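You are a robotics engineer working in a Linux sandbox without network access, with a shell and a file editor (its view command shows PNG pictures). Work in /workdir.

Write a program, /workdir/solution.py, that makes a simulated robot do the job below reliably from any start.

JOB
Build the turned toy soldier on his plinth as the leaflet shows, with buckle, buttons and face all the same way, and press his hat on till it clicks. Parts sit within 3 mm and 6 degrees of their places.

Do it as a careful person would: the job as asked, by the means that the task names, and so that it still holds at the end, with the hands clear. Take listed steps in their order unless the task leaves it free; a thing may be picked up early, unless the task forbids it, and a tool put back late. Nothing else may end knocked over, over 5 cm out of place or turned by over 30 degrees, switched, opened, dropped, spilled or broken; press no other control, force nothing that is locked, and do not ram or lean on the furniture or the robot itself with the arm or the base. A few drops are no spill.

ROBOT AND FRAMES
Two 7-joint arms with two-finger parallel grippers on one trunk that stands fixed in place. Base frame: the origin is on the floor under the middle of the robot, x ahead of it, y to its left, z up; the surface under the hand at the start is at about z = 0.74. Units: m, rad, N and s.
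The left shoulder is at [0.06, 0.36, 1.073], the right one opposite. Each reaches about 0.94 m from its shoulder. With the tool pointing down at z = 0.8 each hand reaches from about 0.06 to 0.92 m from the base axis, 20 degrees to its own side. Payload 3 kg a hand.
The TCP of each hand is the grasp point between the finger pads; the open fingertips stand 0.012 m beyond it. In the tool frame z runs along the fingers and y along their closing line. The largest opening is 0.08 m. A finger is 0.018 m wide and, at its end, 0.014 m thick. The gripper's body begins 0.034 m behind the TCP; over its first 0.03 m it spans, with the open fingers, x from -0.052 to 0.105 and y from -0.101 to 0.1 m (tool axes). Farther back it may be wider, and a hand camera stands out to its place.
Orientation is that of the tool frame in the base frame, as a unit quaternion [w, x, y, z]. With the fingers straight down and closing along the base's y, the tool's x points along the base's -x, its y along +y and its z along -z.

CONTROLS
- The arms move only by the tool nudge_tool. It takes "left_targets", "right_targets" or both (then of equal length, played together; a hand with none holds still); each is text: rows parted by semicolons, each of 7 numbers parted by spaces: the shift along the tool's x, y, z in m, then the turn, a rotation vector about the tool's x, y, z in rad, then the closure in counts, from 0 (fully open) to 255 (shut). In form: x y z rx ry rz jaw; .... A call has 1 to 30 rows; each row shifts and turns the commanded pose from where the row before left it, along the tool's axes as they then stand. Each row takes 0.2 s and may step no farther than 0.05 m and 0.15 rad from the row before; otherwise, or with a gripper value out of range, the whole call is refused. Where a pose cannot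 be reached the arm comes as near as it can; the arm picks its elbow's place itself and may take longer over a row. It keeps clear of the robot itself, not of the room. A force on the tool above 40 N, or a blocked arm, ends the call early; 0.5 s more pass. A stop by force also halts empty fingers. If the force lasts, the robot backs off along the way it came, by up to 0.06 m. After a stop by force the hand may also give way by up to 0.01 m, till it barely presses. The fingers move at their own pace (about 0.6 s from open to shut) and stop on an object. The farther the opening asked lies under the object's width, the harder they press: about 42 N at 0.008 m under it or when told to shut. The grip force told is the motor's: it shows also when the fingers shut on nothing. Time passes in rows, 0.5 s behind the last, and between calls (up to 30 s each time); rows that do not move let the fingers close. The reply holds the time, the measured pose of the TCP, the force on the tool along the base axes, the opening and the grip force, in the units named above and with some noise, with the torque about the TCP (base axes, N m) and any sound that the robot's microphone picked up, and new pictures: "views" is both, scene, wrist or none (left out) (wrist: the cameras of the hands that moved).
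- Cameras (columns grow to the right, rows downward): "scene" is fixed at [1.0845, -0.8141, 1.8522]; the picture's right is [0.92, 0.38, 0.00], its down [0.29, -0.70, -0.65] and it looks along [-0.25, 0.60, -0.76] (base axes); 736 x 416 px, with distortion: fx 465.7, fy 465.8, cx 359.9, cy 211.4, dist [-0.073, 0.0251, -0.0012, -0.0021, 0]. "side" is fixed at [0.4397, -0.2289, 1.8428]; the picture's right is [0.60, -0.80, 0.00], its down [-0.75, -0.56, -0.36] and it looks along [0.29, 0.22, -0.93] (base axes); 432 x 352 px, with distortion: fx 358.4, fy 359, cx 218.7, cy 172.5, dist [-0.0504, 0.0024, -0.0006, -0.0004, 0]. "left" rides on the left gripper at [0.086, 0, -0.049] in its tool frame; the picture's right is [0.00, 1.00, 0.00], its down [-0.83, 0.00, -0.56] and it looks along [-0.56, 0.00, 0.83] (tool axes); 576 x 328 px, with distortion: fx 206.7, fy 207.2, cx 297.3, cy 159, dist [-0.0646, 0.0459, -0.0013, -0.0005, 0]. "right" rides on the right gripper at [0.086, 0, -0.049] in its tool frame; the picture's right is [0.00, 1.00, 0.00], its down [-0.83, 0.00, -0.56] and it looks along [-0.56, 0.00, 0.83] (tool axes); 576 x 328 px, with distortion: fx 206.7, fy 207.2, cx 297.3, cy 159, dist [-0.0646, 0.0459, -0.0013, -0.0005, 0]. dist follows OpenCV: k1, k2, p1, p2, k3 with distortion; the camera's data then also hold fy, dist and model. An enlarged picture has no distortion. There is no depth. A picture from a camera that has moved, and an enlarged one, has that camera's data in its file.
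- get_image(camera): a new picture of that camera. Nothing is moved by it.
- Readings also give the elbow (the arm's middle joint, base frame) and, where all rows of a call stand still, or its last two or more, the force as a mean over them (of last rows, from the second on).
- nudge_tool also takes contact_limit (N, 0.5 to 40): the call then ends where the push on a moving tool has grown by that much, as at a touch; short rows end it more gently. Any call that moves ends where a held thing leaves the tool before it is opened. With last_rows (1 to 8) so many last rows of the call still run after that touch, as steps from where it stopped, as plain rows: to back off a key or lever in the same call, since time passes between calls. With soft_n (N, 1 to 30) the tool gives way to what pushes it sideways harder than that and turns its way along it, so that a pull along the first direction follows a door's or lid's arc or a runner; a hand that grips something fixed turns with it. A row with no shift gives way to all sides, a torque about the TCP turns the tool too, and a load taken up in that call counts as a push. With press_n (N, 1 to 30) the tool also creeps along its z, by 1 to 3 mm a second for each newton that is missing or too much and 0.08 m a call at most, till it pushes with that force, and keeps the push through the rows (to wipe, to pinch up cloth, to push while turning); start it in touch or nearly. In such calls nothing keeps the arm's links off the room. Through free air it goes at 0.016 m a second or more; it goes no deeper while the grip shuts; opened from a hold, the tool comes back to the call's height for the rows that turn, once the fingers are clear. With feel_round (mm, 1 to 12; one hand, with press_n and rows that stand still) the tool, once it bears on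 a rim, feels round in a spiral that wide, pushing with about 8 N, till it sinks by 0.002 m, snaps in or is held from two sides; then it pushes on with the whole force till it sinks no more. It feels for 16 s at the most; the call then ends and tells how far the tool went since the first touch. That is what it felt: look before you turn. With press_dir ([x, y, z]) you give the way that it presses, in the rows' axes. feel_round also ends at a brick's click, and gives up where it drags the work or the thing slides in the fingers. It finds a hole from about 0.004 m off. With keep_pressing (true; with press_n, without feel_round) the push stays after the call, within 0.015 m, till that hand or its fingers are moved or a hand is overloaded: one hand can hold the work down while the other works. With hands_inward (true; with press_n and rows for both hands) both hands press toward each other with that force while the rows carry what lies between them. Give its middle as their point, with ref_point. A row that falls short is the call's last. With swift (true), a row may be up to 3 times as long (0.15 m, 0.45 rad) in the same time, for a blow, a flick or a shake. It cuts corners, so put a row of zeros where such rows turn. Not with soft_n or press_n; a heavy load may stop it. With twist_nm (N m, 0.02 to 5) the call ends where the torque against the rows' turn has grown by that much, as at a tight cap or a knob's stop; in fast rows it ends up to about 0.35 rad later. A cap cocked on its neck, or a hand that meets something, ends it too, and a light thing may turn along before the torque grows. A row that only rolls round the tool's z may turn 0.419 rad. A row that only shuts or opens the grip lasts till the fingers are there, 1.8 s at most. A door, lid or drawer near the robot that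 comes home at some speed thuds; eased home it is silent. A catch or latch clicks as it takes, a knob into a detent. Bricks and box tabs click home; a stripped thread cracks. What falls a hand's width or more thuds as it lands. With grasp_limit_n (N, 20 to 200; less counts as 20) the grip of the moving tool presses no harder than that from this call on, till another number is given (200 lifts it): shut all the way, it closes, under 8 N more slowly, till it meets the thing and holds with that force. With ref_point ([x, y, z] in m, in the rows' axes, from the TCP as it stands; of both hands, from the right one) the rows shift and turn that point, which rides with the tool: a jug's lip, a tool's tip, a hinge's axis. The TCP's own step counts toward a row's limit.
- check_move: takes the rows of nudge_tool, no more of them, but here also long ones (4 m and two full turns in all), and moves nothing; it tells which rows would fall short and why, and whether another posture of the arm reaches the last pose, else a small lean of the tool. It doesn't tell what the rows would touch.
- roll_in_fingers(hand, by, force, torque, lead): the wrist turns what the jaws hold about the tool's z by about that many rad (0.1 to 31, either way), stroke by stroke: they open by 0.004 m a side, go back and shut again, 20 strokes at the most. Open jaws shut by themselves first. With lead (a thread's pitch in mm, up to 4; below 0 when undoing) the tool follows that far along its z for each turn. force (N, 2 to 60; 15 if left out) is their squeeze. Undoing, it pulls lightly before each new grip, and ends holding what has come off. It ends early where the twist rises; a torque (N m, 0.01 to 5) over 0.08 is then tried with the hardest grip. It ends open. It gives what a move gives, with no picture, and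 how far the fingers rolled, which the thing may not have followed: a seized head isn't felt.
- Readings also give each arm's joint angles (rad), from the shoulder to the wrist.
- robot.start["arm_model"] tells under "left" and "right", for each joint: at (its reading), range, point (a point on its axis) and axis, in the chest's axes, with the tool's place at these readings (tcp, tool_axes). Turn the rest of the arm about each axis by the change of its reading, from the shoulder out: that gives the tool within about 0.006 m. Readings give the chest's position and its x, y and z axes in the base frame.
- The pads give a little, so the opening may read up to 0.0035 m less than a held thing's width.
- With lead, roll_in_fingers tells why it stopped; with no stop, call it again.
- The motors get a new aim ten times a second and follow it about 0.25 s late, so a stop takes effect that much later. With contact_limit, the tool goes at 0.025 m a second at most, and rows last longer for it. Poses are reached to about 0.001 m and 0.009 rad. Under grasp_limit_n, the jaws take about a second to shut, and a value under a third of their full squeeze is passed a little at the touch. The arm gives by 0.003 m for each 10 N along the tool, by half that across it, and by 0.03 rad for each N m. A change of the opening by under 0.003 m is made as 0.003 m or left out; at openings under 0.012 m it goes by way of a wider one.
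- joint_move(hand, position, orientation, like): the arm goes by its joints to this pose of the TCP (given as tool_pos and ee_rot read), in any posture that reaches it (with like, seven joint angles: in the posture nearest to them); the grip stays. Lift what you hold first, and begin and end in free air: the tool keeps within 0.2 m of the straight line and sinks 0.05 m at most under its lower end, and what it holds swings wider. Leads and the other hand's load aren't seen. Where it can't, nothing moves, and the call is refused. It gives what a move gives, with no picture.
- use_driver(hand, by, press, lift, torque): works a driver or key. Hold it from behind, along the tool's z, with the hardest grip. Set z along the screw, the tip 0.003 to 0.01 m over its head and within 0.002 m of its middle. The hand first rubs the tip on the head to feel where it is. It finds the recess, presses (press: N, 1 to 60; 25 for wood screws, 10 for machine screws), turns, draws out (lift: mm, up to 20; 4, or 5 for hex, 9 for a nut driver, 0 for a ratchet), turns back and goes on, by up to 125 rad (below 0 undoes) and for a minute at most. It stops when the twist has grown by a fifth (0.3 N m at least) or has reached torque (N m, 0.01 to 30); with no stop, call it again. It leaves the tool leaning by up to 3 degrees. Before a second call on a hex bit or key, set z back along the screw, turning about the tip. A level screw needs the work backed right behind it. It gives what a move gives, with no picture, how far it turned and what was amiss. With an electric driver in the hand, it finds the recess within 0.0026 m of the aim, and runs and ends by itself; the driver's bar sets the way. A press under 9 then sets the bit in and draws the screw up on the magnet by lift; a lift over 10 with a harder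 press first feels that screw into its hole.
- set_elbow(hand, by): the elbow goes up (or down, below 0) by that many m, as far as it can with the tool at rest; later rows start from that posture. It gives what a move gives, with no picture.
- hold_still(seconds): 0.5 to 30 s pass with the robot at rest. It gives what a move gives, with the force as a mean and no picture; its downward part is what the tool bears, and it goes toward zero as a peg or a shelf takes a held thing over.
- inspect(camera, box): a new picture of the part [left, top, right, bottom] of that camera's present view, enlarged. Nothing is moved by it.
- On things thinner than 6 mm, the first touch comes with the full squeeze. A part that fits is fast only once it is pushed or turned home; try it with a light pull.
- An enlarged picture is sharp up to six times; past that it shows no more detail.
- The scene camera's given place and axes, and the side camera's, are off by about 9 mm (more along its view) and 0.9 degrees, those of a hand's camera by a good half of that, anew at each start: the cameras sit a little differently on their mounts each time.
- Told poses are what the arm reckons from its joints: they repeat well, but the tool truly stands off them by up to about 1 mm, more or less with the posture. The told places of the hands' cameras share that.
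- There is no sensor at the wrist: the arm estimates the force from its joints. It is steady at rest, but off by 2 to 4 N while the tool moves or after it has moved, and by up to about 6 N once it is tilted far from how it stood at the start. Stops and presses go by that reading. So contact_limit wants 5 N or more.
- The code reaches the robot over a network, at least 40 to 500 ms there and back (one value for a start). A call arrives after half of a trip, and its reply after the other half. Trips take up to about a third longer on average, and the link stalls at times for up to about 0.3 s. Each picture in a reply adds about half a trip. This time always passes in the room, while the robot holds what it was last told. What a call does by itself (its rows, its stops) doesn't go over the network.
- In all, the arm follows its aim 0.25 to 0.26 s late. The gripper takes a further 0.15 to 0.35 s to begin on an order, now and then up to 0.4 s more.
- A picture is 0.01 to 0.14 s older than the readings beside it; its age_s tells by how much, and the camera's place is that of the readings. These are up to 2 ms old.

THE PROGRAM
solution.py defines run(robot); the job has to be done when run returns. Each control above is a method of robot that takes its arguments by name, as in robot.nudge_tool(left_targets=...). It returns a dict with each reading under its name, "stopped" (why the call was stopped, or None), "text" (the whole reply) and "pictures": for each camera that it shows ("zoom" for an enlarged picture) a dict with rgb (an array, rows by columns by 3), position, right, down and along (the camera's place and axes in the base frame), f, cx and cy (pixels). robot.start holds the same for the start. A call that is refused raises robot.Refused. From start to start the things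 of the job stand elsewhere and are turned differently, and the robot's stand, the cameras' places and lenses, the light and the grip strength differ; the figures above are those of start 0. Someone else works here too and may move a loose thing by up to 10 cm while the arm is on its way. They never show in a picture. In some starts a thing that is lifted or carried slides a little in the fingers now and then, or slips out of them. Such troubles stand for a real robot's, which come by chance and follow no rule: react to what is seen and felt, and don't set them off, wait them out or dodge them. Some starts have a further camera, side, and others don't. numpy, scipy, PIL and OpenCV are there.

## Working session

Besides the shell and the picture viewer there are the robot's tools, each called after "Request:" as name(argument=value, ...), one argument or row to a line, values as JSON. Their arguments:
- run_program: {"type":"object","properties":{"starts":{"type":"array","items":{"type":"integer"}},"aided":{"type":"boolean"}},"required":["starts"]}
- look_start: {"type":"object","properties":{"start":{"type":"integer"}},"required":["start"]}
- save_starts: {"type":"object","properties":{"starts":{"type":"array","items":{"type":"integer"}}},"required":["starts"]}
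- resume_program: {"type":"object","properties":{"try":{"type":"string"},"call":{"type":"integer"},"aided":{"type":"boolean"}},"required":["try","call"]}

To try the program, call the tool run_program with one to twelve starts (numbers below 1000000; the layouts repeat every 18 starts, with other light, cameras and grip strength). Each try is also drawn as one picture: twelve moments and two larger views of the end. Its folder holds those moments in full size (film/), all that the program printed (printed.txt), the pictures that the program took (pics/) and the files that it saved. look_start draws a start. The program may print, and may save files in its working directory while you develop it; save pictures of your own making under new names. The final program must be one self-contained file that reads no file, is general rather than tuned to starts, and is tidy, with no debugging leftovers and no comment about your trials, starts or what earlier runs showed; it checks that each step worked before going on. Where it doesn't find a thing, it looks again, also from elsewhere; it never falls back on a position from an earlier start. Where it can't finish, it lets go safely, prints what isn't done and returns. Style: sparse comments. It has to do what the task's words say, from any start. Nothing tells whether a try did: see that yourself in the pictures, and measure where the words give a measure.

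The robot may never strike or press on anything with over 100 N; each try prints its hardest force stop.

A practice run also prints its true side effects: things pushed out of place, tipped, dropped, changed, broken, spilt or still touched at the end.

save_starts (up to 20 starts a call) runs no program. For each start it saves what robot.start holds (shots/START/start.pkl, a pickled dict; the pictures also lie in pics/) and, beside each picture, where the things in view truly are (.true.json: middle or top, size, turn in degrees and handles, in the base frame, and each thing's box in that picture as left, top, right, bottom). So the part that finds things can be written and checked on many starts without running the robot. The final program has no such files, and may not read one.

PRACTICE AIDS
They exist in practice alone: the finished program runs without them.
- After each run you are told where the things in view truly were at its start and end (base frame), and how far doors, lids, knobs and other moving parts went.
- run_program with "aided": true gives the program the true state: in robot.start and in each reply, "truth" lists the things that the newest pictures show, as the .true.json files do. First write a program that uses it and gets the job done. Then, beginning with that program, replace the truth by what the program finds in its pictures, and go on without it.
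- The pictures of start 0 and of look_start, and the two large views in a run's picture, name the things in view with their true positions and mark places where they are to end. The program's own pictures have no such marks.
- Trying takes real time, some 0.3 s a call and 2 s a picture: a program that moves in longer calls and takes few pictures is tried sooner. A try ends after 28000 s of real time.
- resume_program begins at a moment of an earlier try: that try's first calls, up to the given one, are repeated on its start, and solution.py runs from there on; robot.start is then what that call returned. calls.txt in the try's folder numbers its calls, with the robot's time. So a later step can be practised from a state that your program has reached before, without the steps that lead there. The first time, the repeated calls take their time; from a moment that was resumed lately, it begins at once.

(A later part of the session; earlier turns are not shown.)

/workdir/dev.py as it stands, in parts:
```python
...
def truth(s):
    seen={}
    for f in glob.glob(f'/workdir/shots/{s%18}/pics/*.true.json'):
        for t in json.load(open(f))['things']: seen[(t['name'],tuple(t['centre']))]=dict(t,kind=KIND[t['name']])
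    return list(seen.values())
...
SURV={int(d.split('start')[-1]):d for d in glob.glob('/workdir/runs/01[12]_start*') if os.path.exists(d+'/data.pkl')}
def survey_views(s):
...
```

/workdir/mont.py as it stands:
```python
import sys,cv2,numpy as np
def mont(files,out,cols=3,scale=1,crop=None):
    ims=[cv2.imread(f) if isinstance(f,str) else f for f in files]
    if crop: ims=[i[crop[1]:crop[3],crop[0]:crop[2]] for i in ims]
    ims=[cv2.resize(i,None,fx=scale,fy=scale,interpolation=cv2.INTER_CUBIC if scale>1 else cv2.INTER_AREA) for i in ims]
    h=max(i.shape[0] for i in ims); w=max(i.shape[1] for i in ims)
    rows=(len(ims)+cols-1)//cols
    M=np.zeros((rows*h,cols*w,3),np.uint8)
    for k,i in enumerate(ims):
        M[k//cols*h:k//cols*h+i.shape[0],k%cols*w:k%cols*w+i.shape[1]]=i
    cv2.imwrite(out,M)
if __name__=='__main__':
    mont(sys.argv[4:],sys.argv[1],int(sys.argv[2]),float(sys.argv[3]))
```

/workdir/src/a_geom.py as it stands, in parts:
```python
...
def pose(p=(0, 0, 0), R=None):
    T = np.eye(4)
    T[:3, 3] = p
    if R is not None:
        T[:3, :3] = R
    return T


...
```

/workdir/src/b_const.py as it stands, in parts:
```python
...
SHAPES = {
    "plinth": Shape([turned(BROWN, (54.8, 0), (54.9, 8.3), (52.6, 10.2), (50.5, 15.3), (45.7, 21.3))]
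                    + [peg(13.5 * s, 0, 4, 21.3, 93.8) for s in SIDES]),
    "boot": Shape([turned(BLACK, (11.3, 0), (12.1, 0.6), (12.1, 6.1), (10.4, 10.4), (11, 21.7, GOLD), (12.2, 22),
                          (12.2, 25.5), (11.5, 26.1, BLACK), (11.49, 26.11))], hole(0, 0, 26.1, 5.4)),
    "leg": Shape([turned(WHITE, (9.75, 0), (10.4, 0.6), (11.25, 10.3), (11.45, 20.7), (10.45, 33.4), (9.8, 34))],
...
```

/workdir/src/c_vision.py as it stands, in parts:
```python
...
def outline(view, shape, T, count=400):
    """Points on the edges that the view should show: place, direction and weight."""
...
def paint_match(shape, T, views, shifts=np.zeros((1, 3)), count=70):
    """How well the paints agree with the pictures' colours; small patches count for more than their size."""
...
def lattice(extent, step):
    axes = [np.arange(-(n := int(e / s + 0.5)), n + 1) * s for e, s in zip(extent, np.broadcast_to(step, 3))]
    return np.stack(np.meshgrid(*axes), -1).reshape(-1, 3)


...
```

```bash
cd /workdir; cat src/e1_room.py src/e2_find.py src/f_hand.py
```

```text
# ---------------------------------------------------------------- what is in the way

@dataclass(eq=False)
class Thing:
    kind: str
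    T: np.ndarray
    score: float = 1.0
    built: bool = False

    @property
    def shape(self):
        return SHAPES[self.kind]

    @property
    def middle(self):
        return apply(self.T, self.shape.middle)


def finger_solids(width):
    w = width / 2 / MM
    return [box((-x, min(s * (w + a), s * (w + b)), z0), (x, max(s * (w + a), s * (w + b)), z1), paint)
            for s in (1, -1)
            for x, a, b, z0, z1, paint in ((9, 0, 14, -9, 12, BLACK), (10, 5, 21, -19, -9, STEEL),
                                           (10.5, 10, 26, -35, -19, STEEL))]


def skin(solids, step):
    """Points all over the surfaces of boxes."""
    out = []
    for s in solids:
        low, high = np.r_[-s.core, s.z[0]], np.r_[s.core, s.z[-1]]
        g = np.stack(np.meshgrid(*(np.linspace(a, b, int((b - a) / step) + 2) for a, b in zip(low, high))), -1)
        g = g.reshape(-1, 3)
        out.append(apply(s.frame, g[((g == low) | (g == high)).any(1)]))
    return np.concatenate(out)


PALM = [box((-21, -102, -60), (21, 102, -34), STEEL), box((-32, -100, -105), (32, 100, -60), STEEL),
        box((-52, -17, -85), (-21, 17, -45), BLACK), box((30, -7, -92), (80, 7, -66), BLACK),
        Solid([(0.01, -13, BLACK), (0.01, 13, BLACK)], (90, 0, -60), (13, 14), 4, rot_y(-34 * DEG))]
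PALM_POINTS = {True: skin(PALM, 0.012), False: skin(PALM, 0.06)}
FINGER_POINTS = {True: skin(finger_solids(1e-6), 0.005), False: skin(finger_solids(1e-6), 1)}


def finger_points(width, dense=True):
    p = FINGER_POINTS[dense]
    return p + np.sign(p[:, 1:2]) * [0, width / 2, 0]


@lru_cache(None)
def fingers_shape(width_mm):
    return Shape(finger_solids(width_mm * MM))


def spread(poses, points):
    return points @ poses[:, :3, :3].transpose(0, 2, 1) + poses[:, None, :3, 3]


class Room:
    def __init__(self):
        self.things = []
        self.wall = 0.49

    def gap(self, points, skip=(), far=0.03):
        """Each point's distance from the nearest obstacle, up to far."""
        p = points.reshape(-1, 3)
        table = np.hypot(np.maximum(TABLE_FRONT - p[:, 0], 0), np.maximum(p[:, 2] - TABLE, 0))
        gap = np.where(table > 0, table, p[:, 2] - TABLE)
        gap = np.minimum(np.minimum(gap, self.wall - p[:, 1]), far)
        for thing in self.things:
            if thing not in skip:
                near = np.flatnonzero(((p - thing.middle) ** 2).sum(1) < (thing.shape.size + far) ** 2)
                if len(near):
                    d = thing.shape.distance(apply(inv(thing.T), p[near]))
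                    gap[near] = np.minimum(gap[near], d - BERTH.get(thing.kind, 0))
        return gap.reshape(points.shape[:-1])

    def arm_gap(self, chain, q):
        T, p, axes = chain.forward(q)
        elbow, wrist, back = p[:, 3], p[:, 5], -T[:, :3, 2]
        balls = [(elbow + s * 0.05 * axes[:, 3], 0.068) for s in (1, -1)]
        balls += [(elbow + s * (wrist - elbow), 0.075) for s in (0.25, 0.5, 0.75)]
        balls += [(wrist + s * 0.065 * axes[:, 5], 0.06) for s in (1, 0, -1)]
        balls += [(T[:, :3, 3] + s * back, r) for s, r in ((0.135, 0.06), (0.2, 0.055), (0.26, 0.055))]
        centres, radii = np.stack([c for c, _ in balls], 1), np.array([r for _, r in balls])
        return (self.gap(centres, far=0.15) - radii).min(1), T
# ---------------------------------------------------------------- finding things

def table_tint(view):
    tints = view.tints()
    uv = view.project(lattice((0.2, 0.5, 0), 0.005) + (0.73, 0, TABLE))
    tints = sample(tints, uv[view.inside(uv)][None])[0]
    return np.median(tints[tints[:, 0] < np.percentile(tints[:, 0], 30) + 0.15], axis=0)


def chart(views, paint, points):
    """How likely the paint is at each of a grid of points, and whether any view shows the point."""
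    total, count = np.zeros(points.shape[:2]), np.zeros(points.shape[:2])
    for view in views:
        uv = view.project(points)
        shown = view.inside(uv)
        total += shown * pick_out(view.paints, paint, uv)
        count += shown
    return total / np.maximum(count, 1), count > 0


def plan_grid(z, step, x=(0.5, 1.02), y=(-0.72, 0.8)):
    X, Y = np.meshgrid(np.arange(*x, step), np.arange(*y, step), indexing="ij")
    return np.dstack([X, Y, np.full(X.shape, z)])


def find_wall(views):
    """How far to the left the table goes before the wall."""
    grid = plan_grid(TABLE, 0.003, (0.53, 0.9), (0.45, 0.85))
    wood, shown = chart(views, WOOD, grid)
    on_table = np.flatnonzero(((wood > 0.4) & shown).mean(0) > 0.4)
    return grid[0, on_table.max(initial=0), 1]


def find_leaflet(views):
    shape, best = SHAPES["leaflet"], (0, None)
    shifts = lattice((0.06, 0.35, 0), (0.004, 0.006, 1))
    for yaw in np.arange(-12, 13, 3) * DEG:
        T = pose((0.94, 0, TABLE), rot_z(yaw))
        score = edge_match([shape] * len(views), T, views, shifts, 4 * MM) * paint_match(shape, T, views, shifts)
        best = max(best, (score.max(), shifted(T, shifts[score.argmax()])), key=lambda b: b[0])
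    T, share = fit([shape] * len(views), best[1], views, [0.01, 0.01, 0.001, 0.003, 0.003, 0.05], np.array([8, 5, 3, 2]) * MM)
    return Thing("leaflet", T, share)


def find_boards(views):
    grid = plan_grid(TABLE + 0.009, 0.002)
    mat = cv2.morphologyEx((chart(views, MAT, grid)[0] > 0.5).astype(np.uint8), cv2.MORPH_OPEN, np.ones((5, 5)))
    boards = []
    for contour in sorted(cv2.findContours(mat, cv2.RETR_EXTERNAL, cv2.CHAIN_APPROX_SIMPLE)[0], key=cv2.contourArea)[::-1]:
        (j, i), sides, angle = cv2.minAreaRect(contour)
        if not 0.2 < min(sides) * 0.002 <= max(sides) * 0.002 < 0.33:
            continue
        tries = []
        for kind, quarter in [("body board", 0), ("body board", 1)] + [("head board", k) for k in range(4)]:
            shapes = [SHAPES[kind]] * len(views)
            T = pose((*grid[int(i), int(j), :2], TABLE), rot_z(quarter * np.pi / 2 - angle * DEG))
            shifts = lattice((0.016, 0.016, 0), 0.002)
            T = shifted(T, shifts[edge_match(shapes, T, views, shifts, 2.5 * MM).argmax()])
            T, share = fit(shapes, T, views, [0.01, 0.01, 0.0005, 0.001, 0.001, 0.05], np.array([5, 3, 2, 1.5]) * MM)
            tries.append(Thing(kind, T, share * paint_match(SHAPES[kind], T, views, count=200)[0]))
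        boards.append(max(tries, key=lambda t: t.score))
    return boards
# ---------------------------------------------------------------- one arm, its hand and its camera

class Trouble(Exception):
    """A step did not work out and may be tried anew."""


class Hand:
    def __init__(self, robot, name, room):
        self.robot, self.name, self.room = robot, name, room
        start = robot.start
        self.chain = Chain(start["arm_model"][name], pose(start["chest position"], np.array(start["chest axes"]).T))
        self.lens = start["pictures"][name]
        self.mount = MOUNT
        self.offset = np.zeros(3)
        self.jaw, self.load, self.heard = 0, None, ""
        self.note(start)
        self.aim = self.tcp
        self.rng = np.random.default_rng(0)

    def note(self, reply):
        w, x, y, z = reply[self.name + "_ee_rot"]
        self.told = pose(reply[self.name + "_tool_pos"], Rotation.from_quat([x, y, z, w]).as_matrix())
        self.q = np.array(reply[self.name + "_joint angles"])
        self.width = reply[self.name + "_width"]
        self.force = np.array(reply[self.name + "_wrist_force"])
        self.reply = reply
        return reply["stopped"]

    @property
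    def tcp(self):
        return shifted(self.told, self.offset)

    # ---- straight moves

    def glide(self, *goals, step=0.02, **options):
        """Moves straight through the goals; returns why it was stopped, if it was."""
        rows, at = [], self.aim
        for goal in goals:
            turn = rotvec(at[:3, :3].T @ goal[:3, :3])
            shift = goal[:3, 3] - at[:3, 3]
            n = max(1, int(np.ceil(max(np.linalg.norm(shift) / step, np.linalg.norm(turn) / 0.08))))
            for _ in range(n):
                rows.append(np.r_[at[:3, :3].T @ shift / n, turn / n])
                at = at @ pose(rows[-1][:3], rot(rows[-1][3:]))
        for k in range(0, len(rows), 30):
            text = "; ".join(" ".join(f"{v:.6f}" for v in row) + f" {self.jaw}" for row in rows[k:k + 30])
            stopped = self.note(self.robot.nudge_tool(**{self.name + "_targets": text}, **options))
            if stopped:
                self.aim = self.tcp
                return stopped
        self.aim = at
        return None

    def open_to(self, width, **options):
        self.jaw = int(np.clip(round(255 * (1 - width / WIDEST)), 0, 255))
        return self.glide(self.aim, **options)

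    # ---- moves by the joints

    def postures(self, targets, tries=10):
        """The best clear posture for each target, and its cost (infinite if there is none)."""
        chain, n = self.chain, len(targets)
        seeds = np.tile(self.q, (n, tries, 1))
        seeds[:, 1:] = self.rng.uniform((-0.9, 0, -1.2, 1.0, -2.6, 0, -3.4), (0.9, 1, 1.2, 2.2, 2.6, 1.3, 1.8),
                                        (n, tries - 1, 7))
        seeds[:, 1:4, :6] = (0.3, 0.6, 0.0, 1.6, 0.0, 0.8)
        seeds[:, 1:4, 6] = (0.5, -1.3, -3.0)[:tries - 1]
        q, reached = chain.solve(np.repeat(targets, tries, 0), seeds.reshape(-1, 7))
        cost = np.full(len(q), np.inf)
        if reached.any():
            cost[reached] = self.posture_cost(q[reached]) + 0.15 * np.abs(q[reached] - self.q).max(1)
        q, cost = q.reshape(n, tries, 7), cost.reshape(n, tries)
        best = cost.argmin(1)
        return q[np.arange(n), best], cost[np.arange(n), best]

    def posture_cost(self, q):
        gap = self.room.arm_gap(self.chain, q)[0]
        room = np.minimum(q - self.chain.low, self.chain.high - q)
        cost = (np.maximum(0.35 - room, 0) ** 2).sum(1) * 12 + 3 * np.maximum(0.95 - q[:, 3], 0) ** 2
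        cost += 0.25 * q[:, 2] ** 2 + 0.05 * q[:, 4] ** 2 + 20 * np.maximum(0.05 - gap, 0)
        return np.where(gap > 0.008, cost, np.inf)

    def body(self, width=None, dense=True):
        points = [PALM_POINTS[dense], finger_points(self.width if width is None else width, dense)]
        if self.load:
            points.append(apply(self.load.T, self.load.shape.spots[::5 if dense else 30, :3]))
        return np.concatenate(points)

    def way_gap(self, a, b):
        n = int(np.abs(b - a).max() / 0.04) + 2
        gap, T = self.room.arm_gap(self.chain, np.linspace(a, b, n))
        if gap.min() < 0 or self.room.gap(spread(T, self.body(dense=False))).min() < 0:
            return -1.0
        gap = np.minimum(gap + 0.01, self.room.gap(spread(T, self.body())).min(1))
        travelled = np.linspace(0, np.abs(b - a).max(), n)
        wanted = np.minimum(gap[0] - 0.002 + 0.05 * travelled, gap[-1] - 0.002 + 0.05 * travelled[::-1])
        return (gap - np.minimum(wanted, 0.022)).min()

    def route(self, goal):
        """Postures to pass through on a clear way to the goal posture."""
        if self.way_gap(self.q, goal) > 0:
            return [goal]
        ends = np.array([self.q, goal])
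        frames = self.chain.forward(ends)[0]
        for rise in (0.04, 0.08, 0.14, 0.2, 0.28):
            for back in (0.0, 0.5, 1.0):
                raised = frames.copy()
                inward = unit((self.chain.shoulder - frames[:, :3, 3]) * [1, 1, 0])
                raised[:, :3, 3] += rise * (UP + back * inward)
                (a, b), reached = self.chain.solve(raised, ends)
                for way, possible in (([a], reached[0]), ([b], reached[1]), ([a, b], reached.all())):
                    stops = [self.q, *way, goal]
                    if possible and all(self.way_gap(u, v) > 0 for u, v in zip(stops, stops[1:])):
                        return stops[1:]
        for _ in range(150):
            via = ends.mean(0) + self.rng.normal(0, 0.4, 7) - (0, 0.4, 0, 0, 0, 0, 0)
            via = np.clip(via, self.chain.low + 0.1, self.chain.high - 0.1)
            if self.way_gap(self.q, via) > 0 and self.way_gap(via, goal) > 0:
                return [via, goal]
        raise Trouble(f"no clear way for the {self.name} arm")

    def travel(self, target, q=None):
        if q is None:
            q, cost = (v[0] for v in self.postures(target[None], 24))
            if np.isinf(cost):
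                raise Trouble(f"out of the {self.name} arm's reach")
        stops = []
        for stop in self.route(q):
            last = stops[-1] if stops else self.q
            stops.extend(np.linspace(last, stop, int(np.abs(stop - last).max() / 1.6) + 2)[1:])
        frames = self.chain.forward(np.array(stops))[0]
        frames[-1] = target
        for stop, frame in zip(stops, frames):
            x, y, z, w = Rotation.from_matrix(frame[:3, :3]).as_quat().tolist()
            try:
                reply = self.robot.joint_move(hand=self.name, position=(frame[:3, 3] - self.offset).tolist(),
                                              orientation=[w, x, y, z], like=stop.tolist())
            except self.robot.Refused as refusal:
                raise Trouble(f"move refused: {refusal}") from None
            stopped = self.note(reply)
            self.aim = self.tcp if stopped else frame
            if stopped:
                raise Trouble(stopped)

    # ---- pictures

    def pixel(self, point):
        """Where a point lies in the camera's whole picture, and how far off it is."""
        x, y, z = apply(inv(self.tcp @ self.mount), point)
        r2 = min((x * x + y * y) / z ** 2, 1.5)
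        gain = (1 + self.lens["dist"][0] * r2 + self.lens["dist"][1] * r2 ** 2) * self.lens["f"] / z
        return np.array([self.lens["cx"] + gain * x, self.lens["cy"] + gain * y]), z

    def snap(self, point, radius, skip=()):
        """An enlarged picture of the ball of that radius round the point."""
        centre, depth = self.pixel(point)
        size = np.array(self.lens["rgb"].shape[1::-1])
        zoom = np.clip(size[1] / 2 / (self.lens["f"] * radius / depth), 1, 6)
        half = size / 2 / zoom
        centre = np.clip(centre, half, size - half)
        return self.picture([*(centre - half), *(centre + half)], skip)

    def picture(self, window, skip=()):
        shot = self.robot.inspect(camera=self.name, box=[int(round(v)) for v in window])["pictures"]["zoom"]
        tool = pose(shot["position"], squared(np.c_[shot["right"], shot["down"], shot["along"]])) @ inv(MOUNT)
        blockers = [(fingers_shape(round(self.width / MM)), tool)]
        blockers += [(t.shape, t.T) for t in self.room.things if t not in skip and t.kind not in FLAT]
        if self.load and self.load not in skip:
            blockers.append((self.load.shape, tool @ self.load.T))
        view = View(shot["rgb"], shot["f"], (shot["cx"], shot["cy"]), tool @ self.mount, blockers)
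        view.tool = tool
        return view

    def viewpoint(self, point, distance, yaw, lean, above=0.0):
        """The tool's pose for a look at the point along a line that leans from the vertical."""
        R = rot_z(yaw) @ rot_y(-(lean + above - CAMERA_PITCH)) @ DOWN
        sight = rot_z(yaw) @ [np.sin(lean), 0, -np.cos(lean)]
        return pose(point - distance * sight - R @ self.mount[:3, 3], R)
```

```bash
cd /workdir; cat dev.py t2.py; ls; ls runs
```

```text
import pickle,sys,glob,json,os,time,re
for _f in sorted(glob.glob('/workdir/src/*.py')): exec(compile(open(_f).read(),_f,'exec'))
from mont import mont
np.set_printoptions(precision=2,suppress=True,linewidth=170)
KIND={'dowelled plinth':'plinth','boot':'boot','trouser leg':'leg','coat skirt':'skirt','belt':'belt','buttoned chest':'chest','shoulder yoke':'yoke','arm':'arm','painted head':'head','hat brim':'brim','tall hat':'hat','plume':'plume','soldier head board':'head board','soldier body board':'body board'}
def truth(s):
    seen={}
    for f in glob.glob(f'/workdir/shots/{s%18}/pics/*.true.json'):
        for t in json.load(open(f))['things']: seen[(t['name'],tuple(t['centre']))]=dict(t,kind=KIND[t['name']])
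    return list(seen.values())
def truepose(t):
    R=rot_z(t['yaw']*DEG)@rot_x(t['tilt']*DEG); return pose(np.array(t['centre'])-R@[0,0,t['size'][2]/2],R)
def overlay(v,items,sc=1,gamma=.7,n=300):
    im=cv2.resize(v.rgb[...,::-1],None,fx=sc,fy=sc,interpolation=cv2.INTER_CUBIC); im=(255*(im/255.)**gamma).astype(np.uint8)
    for sh,T in items:
        p,t,w=outline(v,sh,T,n)
        for q,k in zip((v.project(apply(T,p))+.5)*sc-.5,w): cv2.circle(im,tuple((q*16).astype(int)),10,(0,255,0) if k==1 else (255,255,0),-1,cv2.LINE_AA,4)
    return im
SURV={int(d.split('start')[-1]):d for d in glob.glob('/workdir/runs/01[12]_start*') if os.path.exists(d+'/data.pkl')}
def survey_views(s):
    L=pickle.load(open(SURV[s]+'/data.pkl','rb')); M=pickle.load(open('/workdir/mounts.pkl','rb'))[s]; out=[]
    for l in L:
        if l['tag']!='finger':
            v=View(l['rgb'],l['f'],l['c'],l['tool']@M[l['h']],[(fingers_shape(80),l['tool'])]); v.tag=l['tag']; v.h=l['h']; v.tool=l['tool']; out.append(v)
    for h in('left','right'):
        w=table_tint([v for v in out if v.h==h and v.tag=='wide'][0])
        for v in out:
            if v.h==h: v.wood=w
    return out
import pickle
def run(robot):
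    room=Room(); room.wall=0.49
    H={h:Hand(robot,h,room) for h in('left','right')}
    log=[]
    def keep(h,v,tag):
        log.append(dict(h=h.name,rgb=v.rgb,f=v.f,c=v.centre,tool=v.tool,told=h.told,w=h.width,tag=tag,q=h.q))
    for name,sg in(('left',1),('right',-1)):
        H[name].travel(pose([0.4,sg*0.33,1.05],DOWN))
    def station(x,y,z,lean):
        R=rot_y(CAMERA_PITCH-lean)@DOWN
        return pose(np.array([x,y,z])-R@MOUNT[:3,3],R)
    for name,sg in(('left',1),('right',-1)):
        h=H[name]
        h.travel(station(0.55,sg*0.2,1.05,0.05))
        for w in(0.016,0.08):
            h.open_to(w)
            for s in((1,-1) if w>0.04 else(0,)):
                keep(h,h.snap(apply(h.tcp,[0,s*(w/2+0.012),-0.003]),0.026),'finger')
        cx=h.lens['cx']
        for y,cols in((0.11,(0,)),(0.33,(-1,1))):
            h.travel(station(0.58,sg*y,1.13,27*DEG))
            for c in cols:
                for top in(4,108):
                    keep(h,h.picture([cx+95*c-112,top,cx+95*c+112,top+127]),'tile')
            keep(h,h.picture([0,0,576,327]),'wide')
        h.travel(pose([0.4,sg*0.33,1.05],DOWN))
    pickle.dump(log,open('data.pkl','wb'))
F1.pkl
P1.pkl
S1.pkl
ba.py
base.py
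dev.py
f0.py
f1.py
ident0.py
ident1.py
k0.py
mont.py
mounts.pkl
ortho.py
pics
runs
shapes0.py
shots
show1.py
solution.py
src
start0
t1.py
t2.py
tab.py
v
002_start1
003_start1
004_start1
005_start1
006_start1
007_start1
008_start1
009_start1
010_start15
011_start0
011_start10
011_start4
012_start19
012_start20
012_start21
012_start23
012_start24
012_start25
012_start26
012_start27
012_start29
012_start30
012_start31
012_start32
```

```bash
cd /workdir; cat mont.py tab.py; python3 - <<'E'
from dev import *
print(sorted(SURV))
for t in truth(1): print(t['kind'],np.array(t['centre']),t['yaw'],t['tilt'],t['size'])
V=survey_views(19)
for v in V: print(v.tag,v.h,v.rgb.shape,round(v.f),v.camera[:3,3])
cv2.imwrite('v/a.png',mont([v.rgb[...,::-1] for v in V],4)) if False else None
E
```

```text
import sys,cv2,numpy as np
def mont(files,out,cols=3,scale=1,crop=None):
    ims=[cv2.imread(f) if isinstance(f,str) else f for f in files]
    if crop: ims=[i[crop[1]:crop[3],crop[0]:crop[2]] for i in ims]
    ims=[cv2.resize(i,None,fx=scale,fy=scale,interpolation=cv2.INTER_CUBIC if scale>1 else cv2.INTER_AREA) for i in ims]
    h=max(i.shape[0] for i in ims); w=max(i.shape[1] for i in ims)
    rows=(len(ims)+cols-1)//cols
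    M=np.zeros((rows*h,cols*w,3),np.uint8)
    for k,i in enumerate(ims):
        M[k//cols*h:k//cols*h+i.shape[0],k%cols*w:k%cols*w+i.shape[1]]=i
    cv2.imwrite(out,M)
if __name__=='__main__':
    mont(sys.argv[4:],sys.argv[1],int(sys.argv[2]),float(sys.argv[3]))
import json,glob,os
for s in range(18):
    seen={}
    for f in glob.glob(f'shots/{s}/pics/*.true.json'):
        for t in json.load(open(f))['things']:
            seen[(t['name'],tuple(t['centre']))]=t
    print('--- start',s, [os.path.basename(f) for f in glob.glob(f'shots/{s}/pics/*.png')])
    for k in sorted(seen):
        t=seen[k]
        print(f"{t['name']:20s}",t['centre'],t['size'],t['yaw'],t['tilt'],t['foot_top_z'],{a:b for a,b in t.items() if a not in('name','centre','size','yaw','tilt','foot_top_z','box')} or '')
[0, 4, 10, 19, 20, 21, 23, 24, 25, 26, 29, 30, 31, 32]
plinth [ 0.74 -0.03  0.79] -84.0 0 [0.11, 0.11, 0.094]
boot [0.58 0.16 0.76] -99.0 0 [0.024, 0.024, 0.026]
leg [0.74 0.33 0.77] 140.0 0 [0.023, 0.023, 0.034]
boot [0.64 0.24 0.76] -95.0 0 [0.024, 0.024, 0.026]
leg [0.67 0.41 0.75] 178.0 90 [0.023, 0.023, 0.034]
skirt [0.72 0.19 0.77] -83.0 0 [0.056, 0.056, 0.039]
belt [0.83 0.4  0.74] -110.0 0 [0.049, 0.049, 0.009]
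chest [0.91 0.27 0.77] -32.0 0 [0.052, 0.052, 0.05]
yoke [0.74 0.26 0.76] 5.0 0 [0.098, 0.028, 0.023]
arm [ 0.92 -0.28  0.75] -138.0 85 [0.021, 0.021, 0.073]
arm [ 0.94 -0.42  0.75] -169.0 85 [0.021, 0.021, 0.073]
head [ 0.65 -0.25  0.77] -57.0 0 [0.039, 0.039, 0.05]
brim [ 0.67 -0.39  0.76] -90.0 0 [0.052, 0.052, 0.005]
plume [ 0.82 -0.47  0.76] 93.0 0 [0.016, 0.016, 0.039]
hat [ 0.76 -0.43  0.77] -41.0 0 [0.042, 0.042, 0.034]
body board [0.72 0.26 0.74] -95.0 0 [0.25, 0.26, 0.009]
tile left (326, 576, 3) 520 [0.58 0.11 1.13]
tile left (326, 576, 3) 521 [0.58 0.11 1.13]
wide left (326, 576, 3) 202 [0.58 0.11 1.13]
tile left (326, 576, 3) 520 [0.58 0.33 1.13]
tile left (326, 576, 3) 524 [0.58 0.33 1.13]
tile left (326, 576, 3) 520 [0.58 0.33 1.13]
tile left (326, 576, 3) 522 [0.58 0.33 1.13]
wide left (326, 576, 3) 202 [0.58 0.33 1.13]
tile right (326, 576, 3) 520 [ 0.58 -0.11  1.13]
tile right (326, 576, 3) 521 [ 0.58 -0.11  1.13]
wide right (326, 576, 3) 202 [ 0.58 -0.11  1.13]
tile right (326, 576, 3) 520 [ 0.58 -0.33  1.13]
tile right (326, 576, 3) 524 [ 0.58 -0.33  1.13]
tile right (326, 576, 3) 520 [ 0.58 -0.33  1.13]
tile right (326, 576, 3) 522 [ 0.58 -0.33  1.13]
wide right (326, 576, 3) 202 [ 0.58 -0.33  1.13]
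```

View /workdir/start0/pics/000_scene.png

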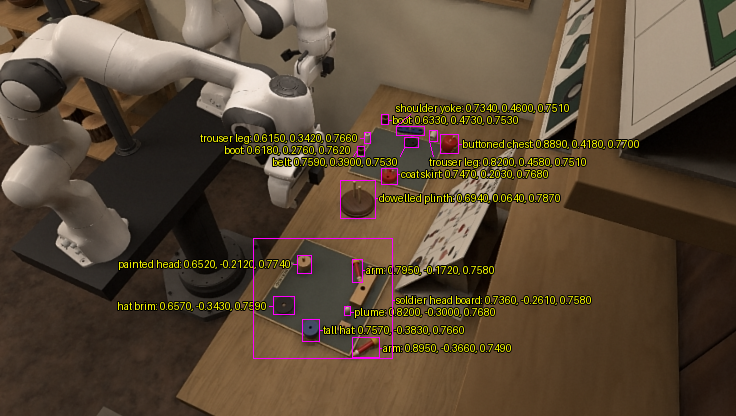

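```bash
cd /workdir; python3 - <<'E'
from dev import *
V=survey_views(19)
mont([(255*(v.rgb[...,::-1]/255.)**.7).astype(np.uint8) for v in V if v.tag=='tile'],'v/a.png',3)
E
```

```text
(no output)
```

View /workdir/v/a.png

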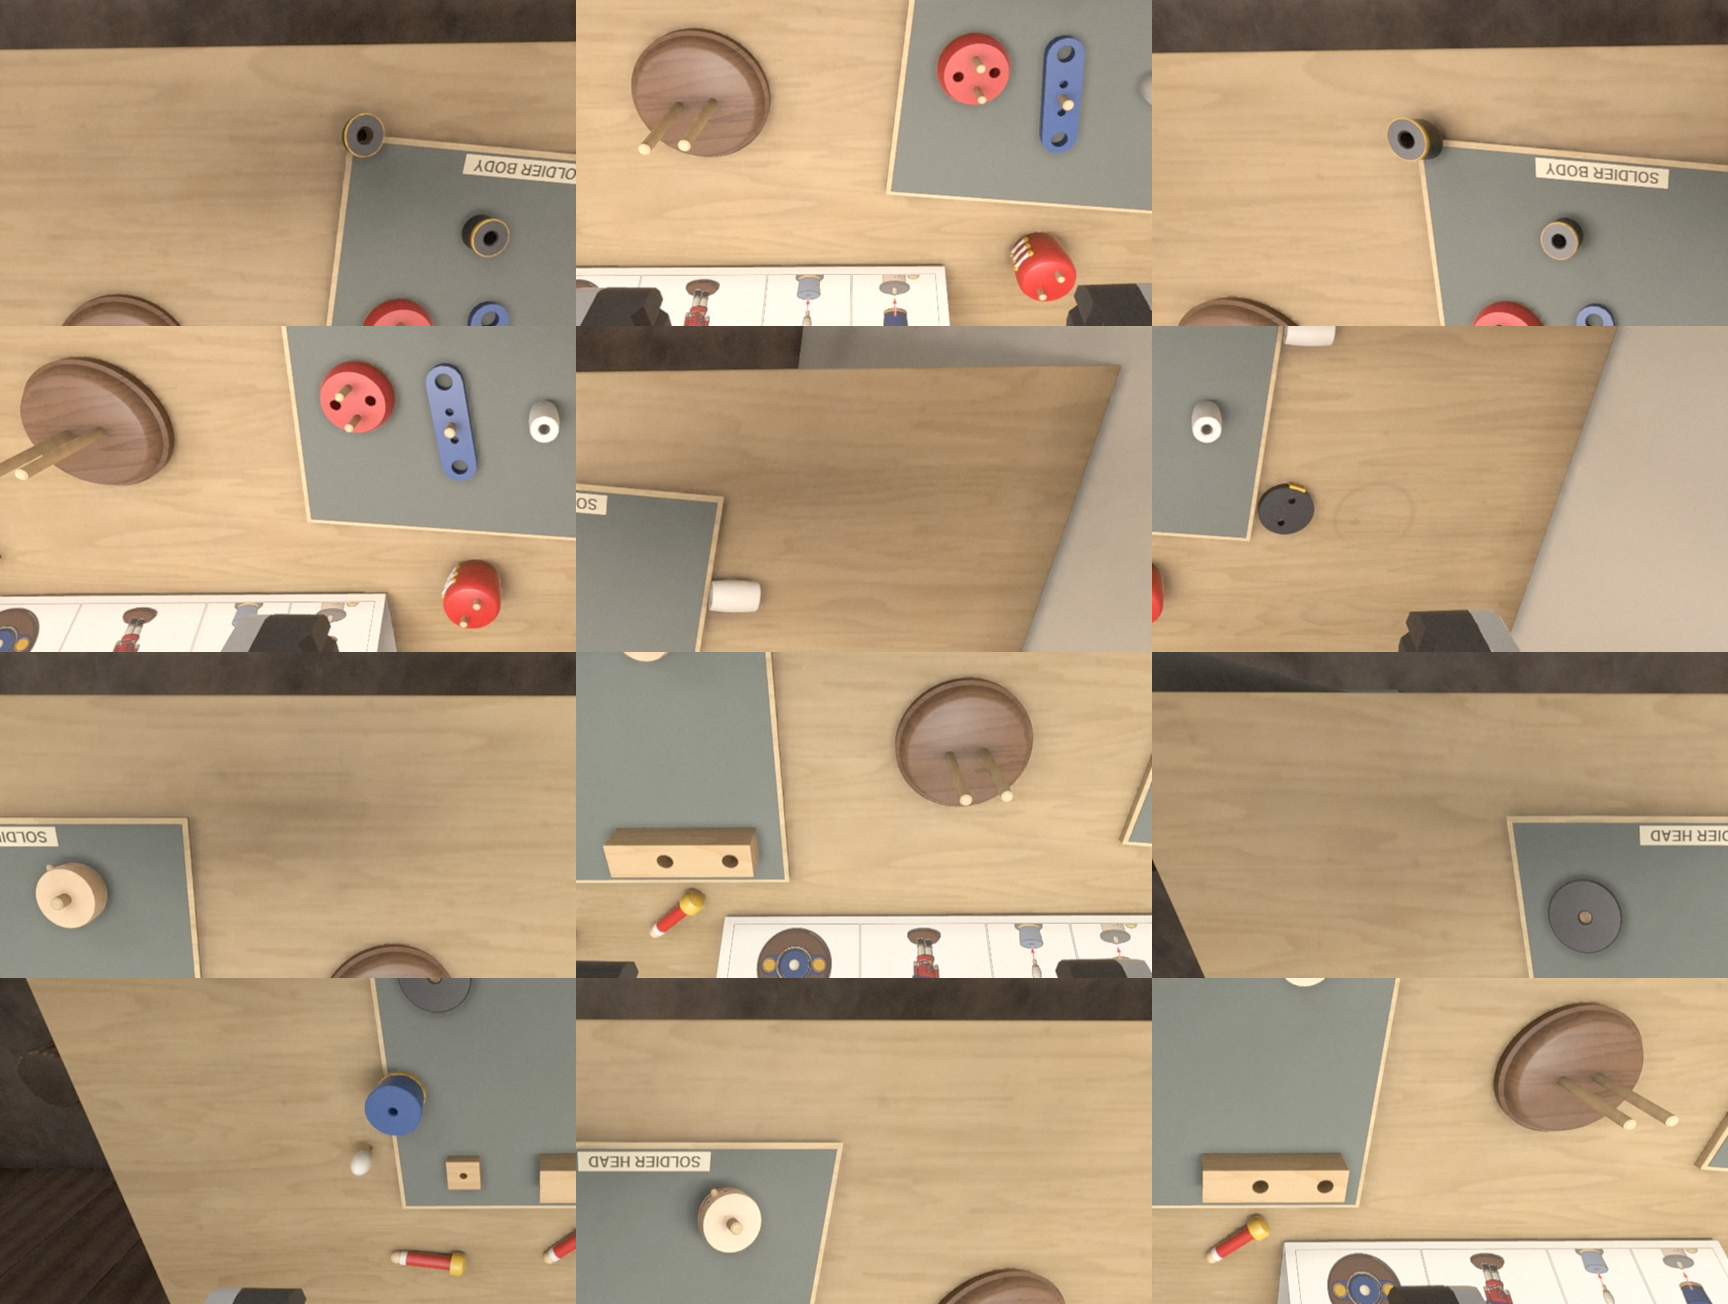

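```bash
cd /workdir; python3 - <<'E'
from dev import *
V=survey_views(19); v=V[1]
for t in truth(1):
    k=t['kind']; sh=SHAPES[k]; T=pose((.74,.2,.749))
    t0=time.time()
    for _ in range(10): outline(v,sh,T,90)
    t1=time.time(); v.paints; t1b=time.time()
    for _ in range(10): paint_match(sh,T,[v],lattice((.016,.016,0),.002))
    t2=time.time()
    print(k,len(sh.edges),len(sh.spots),round((t1-t0)*100,1),round((t2-t1b)*100,1),np.bincount(sh.spots[:,7].astype(int),sh.spots[:,6]*1e4).round(1))
import collections
c=collections.defaultdict(list)
for s in range(18):
    for t in truth(s): c[t['kind']].append((t['tilt'],round(t['foot_top_z'][0]*1000)-740))
for k in c: print(k,sorted(collections.Counter(c[k]).items()))
E
```

```text
plinth 672 1380 3.8 4.2 [  0.    0.    0.    0.    0.    0.    0.    0.   37.  244.7]
boot 864 584 1.5 2.3 [ 0.   0.   0.   0.   4.3  0.  21.9]
leg 576 526 1.7 2.2 [ 0.   0.   0.   0.   0.  27.7]
boot 864 584 1.5 2.4 [ 0.   0.   0.   0.   4.3  0.  21.9]
leg 576 526 1.7 2.2 [ 0.   0.   0.   0.   0.  27.7]
skirt 672 734 2.6 2.9 [ 0.   0.  41.9  0.  28.2  0.   0.   0.   8.4]
belt 444 460 1.7 2.1 [ 0.   0.   0.   0.   2.   0.  47.8]
chest 2436 1136 7.7 6.1 [ 0.   0.  96.8  0.   2.1  1.7  0.   0.   3.7]
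yoke 456 1261 2.1 2.9 [ 0.   0.   0.  61.7  0.   0.   0.   0.   3.7]
arm 592 657 2.8 3.2 [ 0.   0.  17.5  0.  12.2  3.   0.   3.5]
arm 592 657 2.9 3.3 [ 0.   0.  17.5  0.  12.2  3.   0.   3.5]
head 776 714 2.8 3.6 [ 0.   0.   0.6  0.  12.4  0.   0.2 46.8  4.3]
brim 384 416 1.3 2.1 [ 0.   0.   0.   0.   0.   0.  46.3]
plume 416 225 2.7 3.2 [ 0.   0.   0.   0.   2.1 10.9  0.   0.   2.4]
hat 480 692 2.0 2.7 [ 0.   0.   0.  48.3 18. ]
body board 24 500 1.8 2.6 [733.7 627.8]
plinth [((0, 0), 18)]
boot [((0, 0), 14), ((0, 9), 17), ((90, -5), 5)]
leg [((0, 0), 7), ((0, 9), 21), ((90, -4), 8)]
skirt [((0, 0), 2), ((0, 9), 11), ((12, -2), 1), ((12, -1), 1), ((13, -2), 2), ((19, -2), 1)]
belt [((0, 0), 3), ((0, 9), 11), ((12, -2), 3), ((18, -1), 1)]
chest [((0, 0), 2), ((0, 9), 10), ((13, -2), 1), ((14, -2), 1), ((15, -3), 1), ((16, -4), 1), ((19, -3), 1), ((21, -5), 1)]
yoke [((0, 0), 3), ((0, 9), 11), ((6, -1), 1), ((9, 0), 1), ((10, -1), 1), ((10, 0), 1)]
arm [((76, -10), 1), ((76, -8), 1), ((77, -8), 1), ((78, -6), 1), ((80, -4), 1), ((84, 0), 1), ((85, -9), 1), ((85, -7), 6), ((85, -5), 5), ((85, 2), 5), ((85, 4), 7), ((90, 2), 1), ((92, -1), 1), ((96, -5), 1), ((97, -3), 3)]
head [((0, 0), 9), ((0, 9), 8), ((22, -2), 1)]
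brim [((0, 17), 18)]
plume [((0, 0), 3), ((0, 9), 14), ((83, -6), 1)]
hat [((0, 0), 2), ((0, 9), 15), ((24, -3), 1)]
head board [((0, 0), 9)]
body board [((0, 0), 9)]
```

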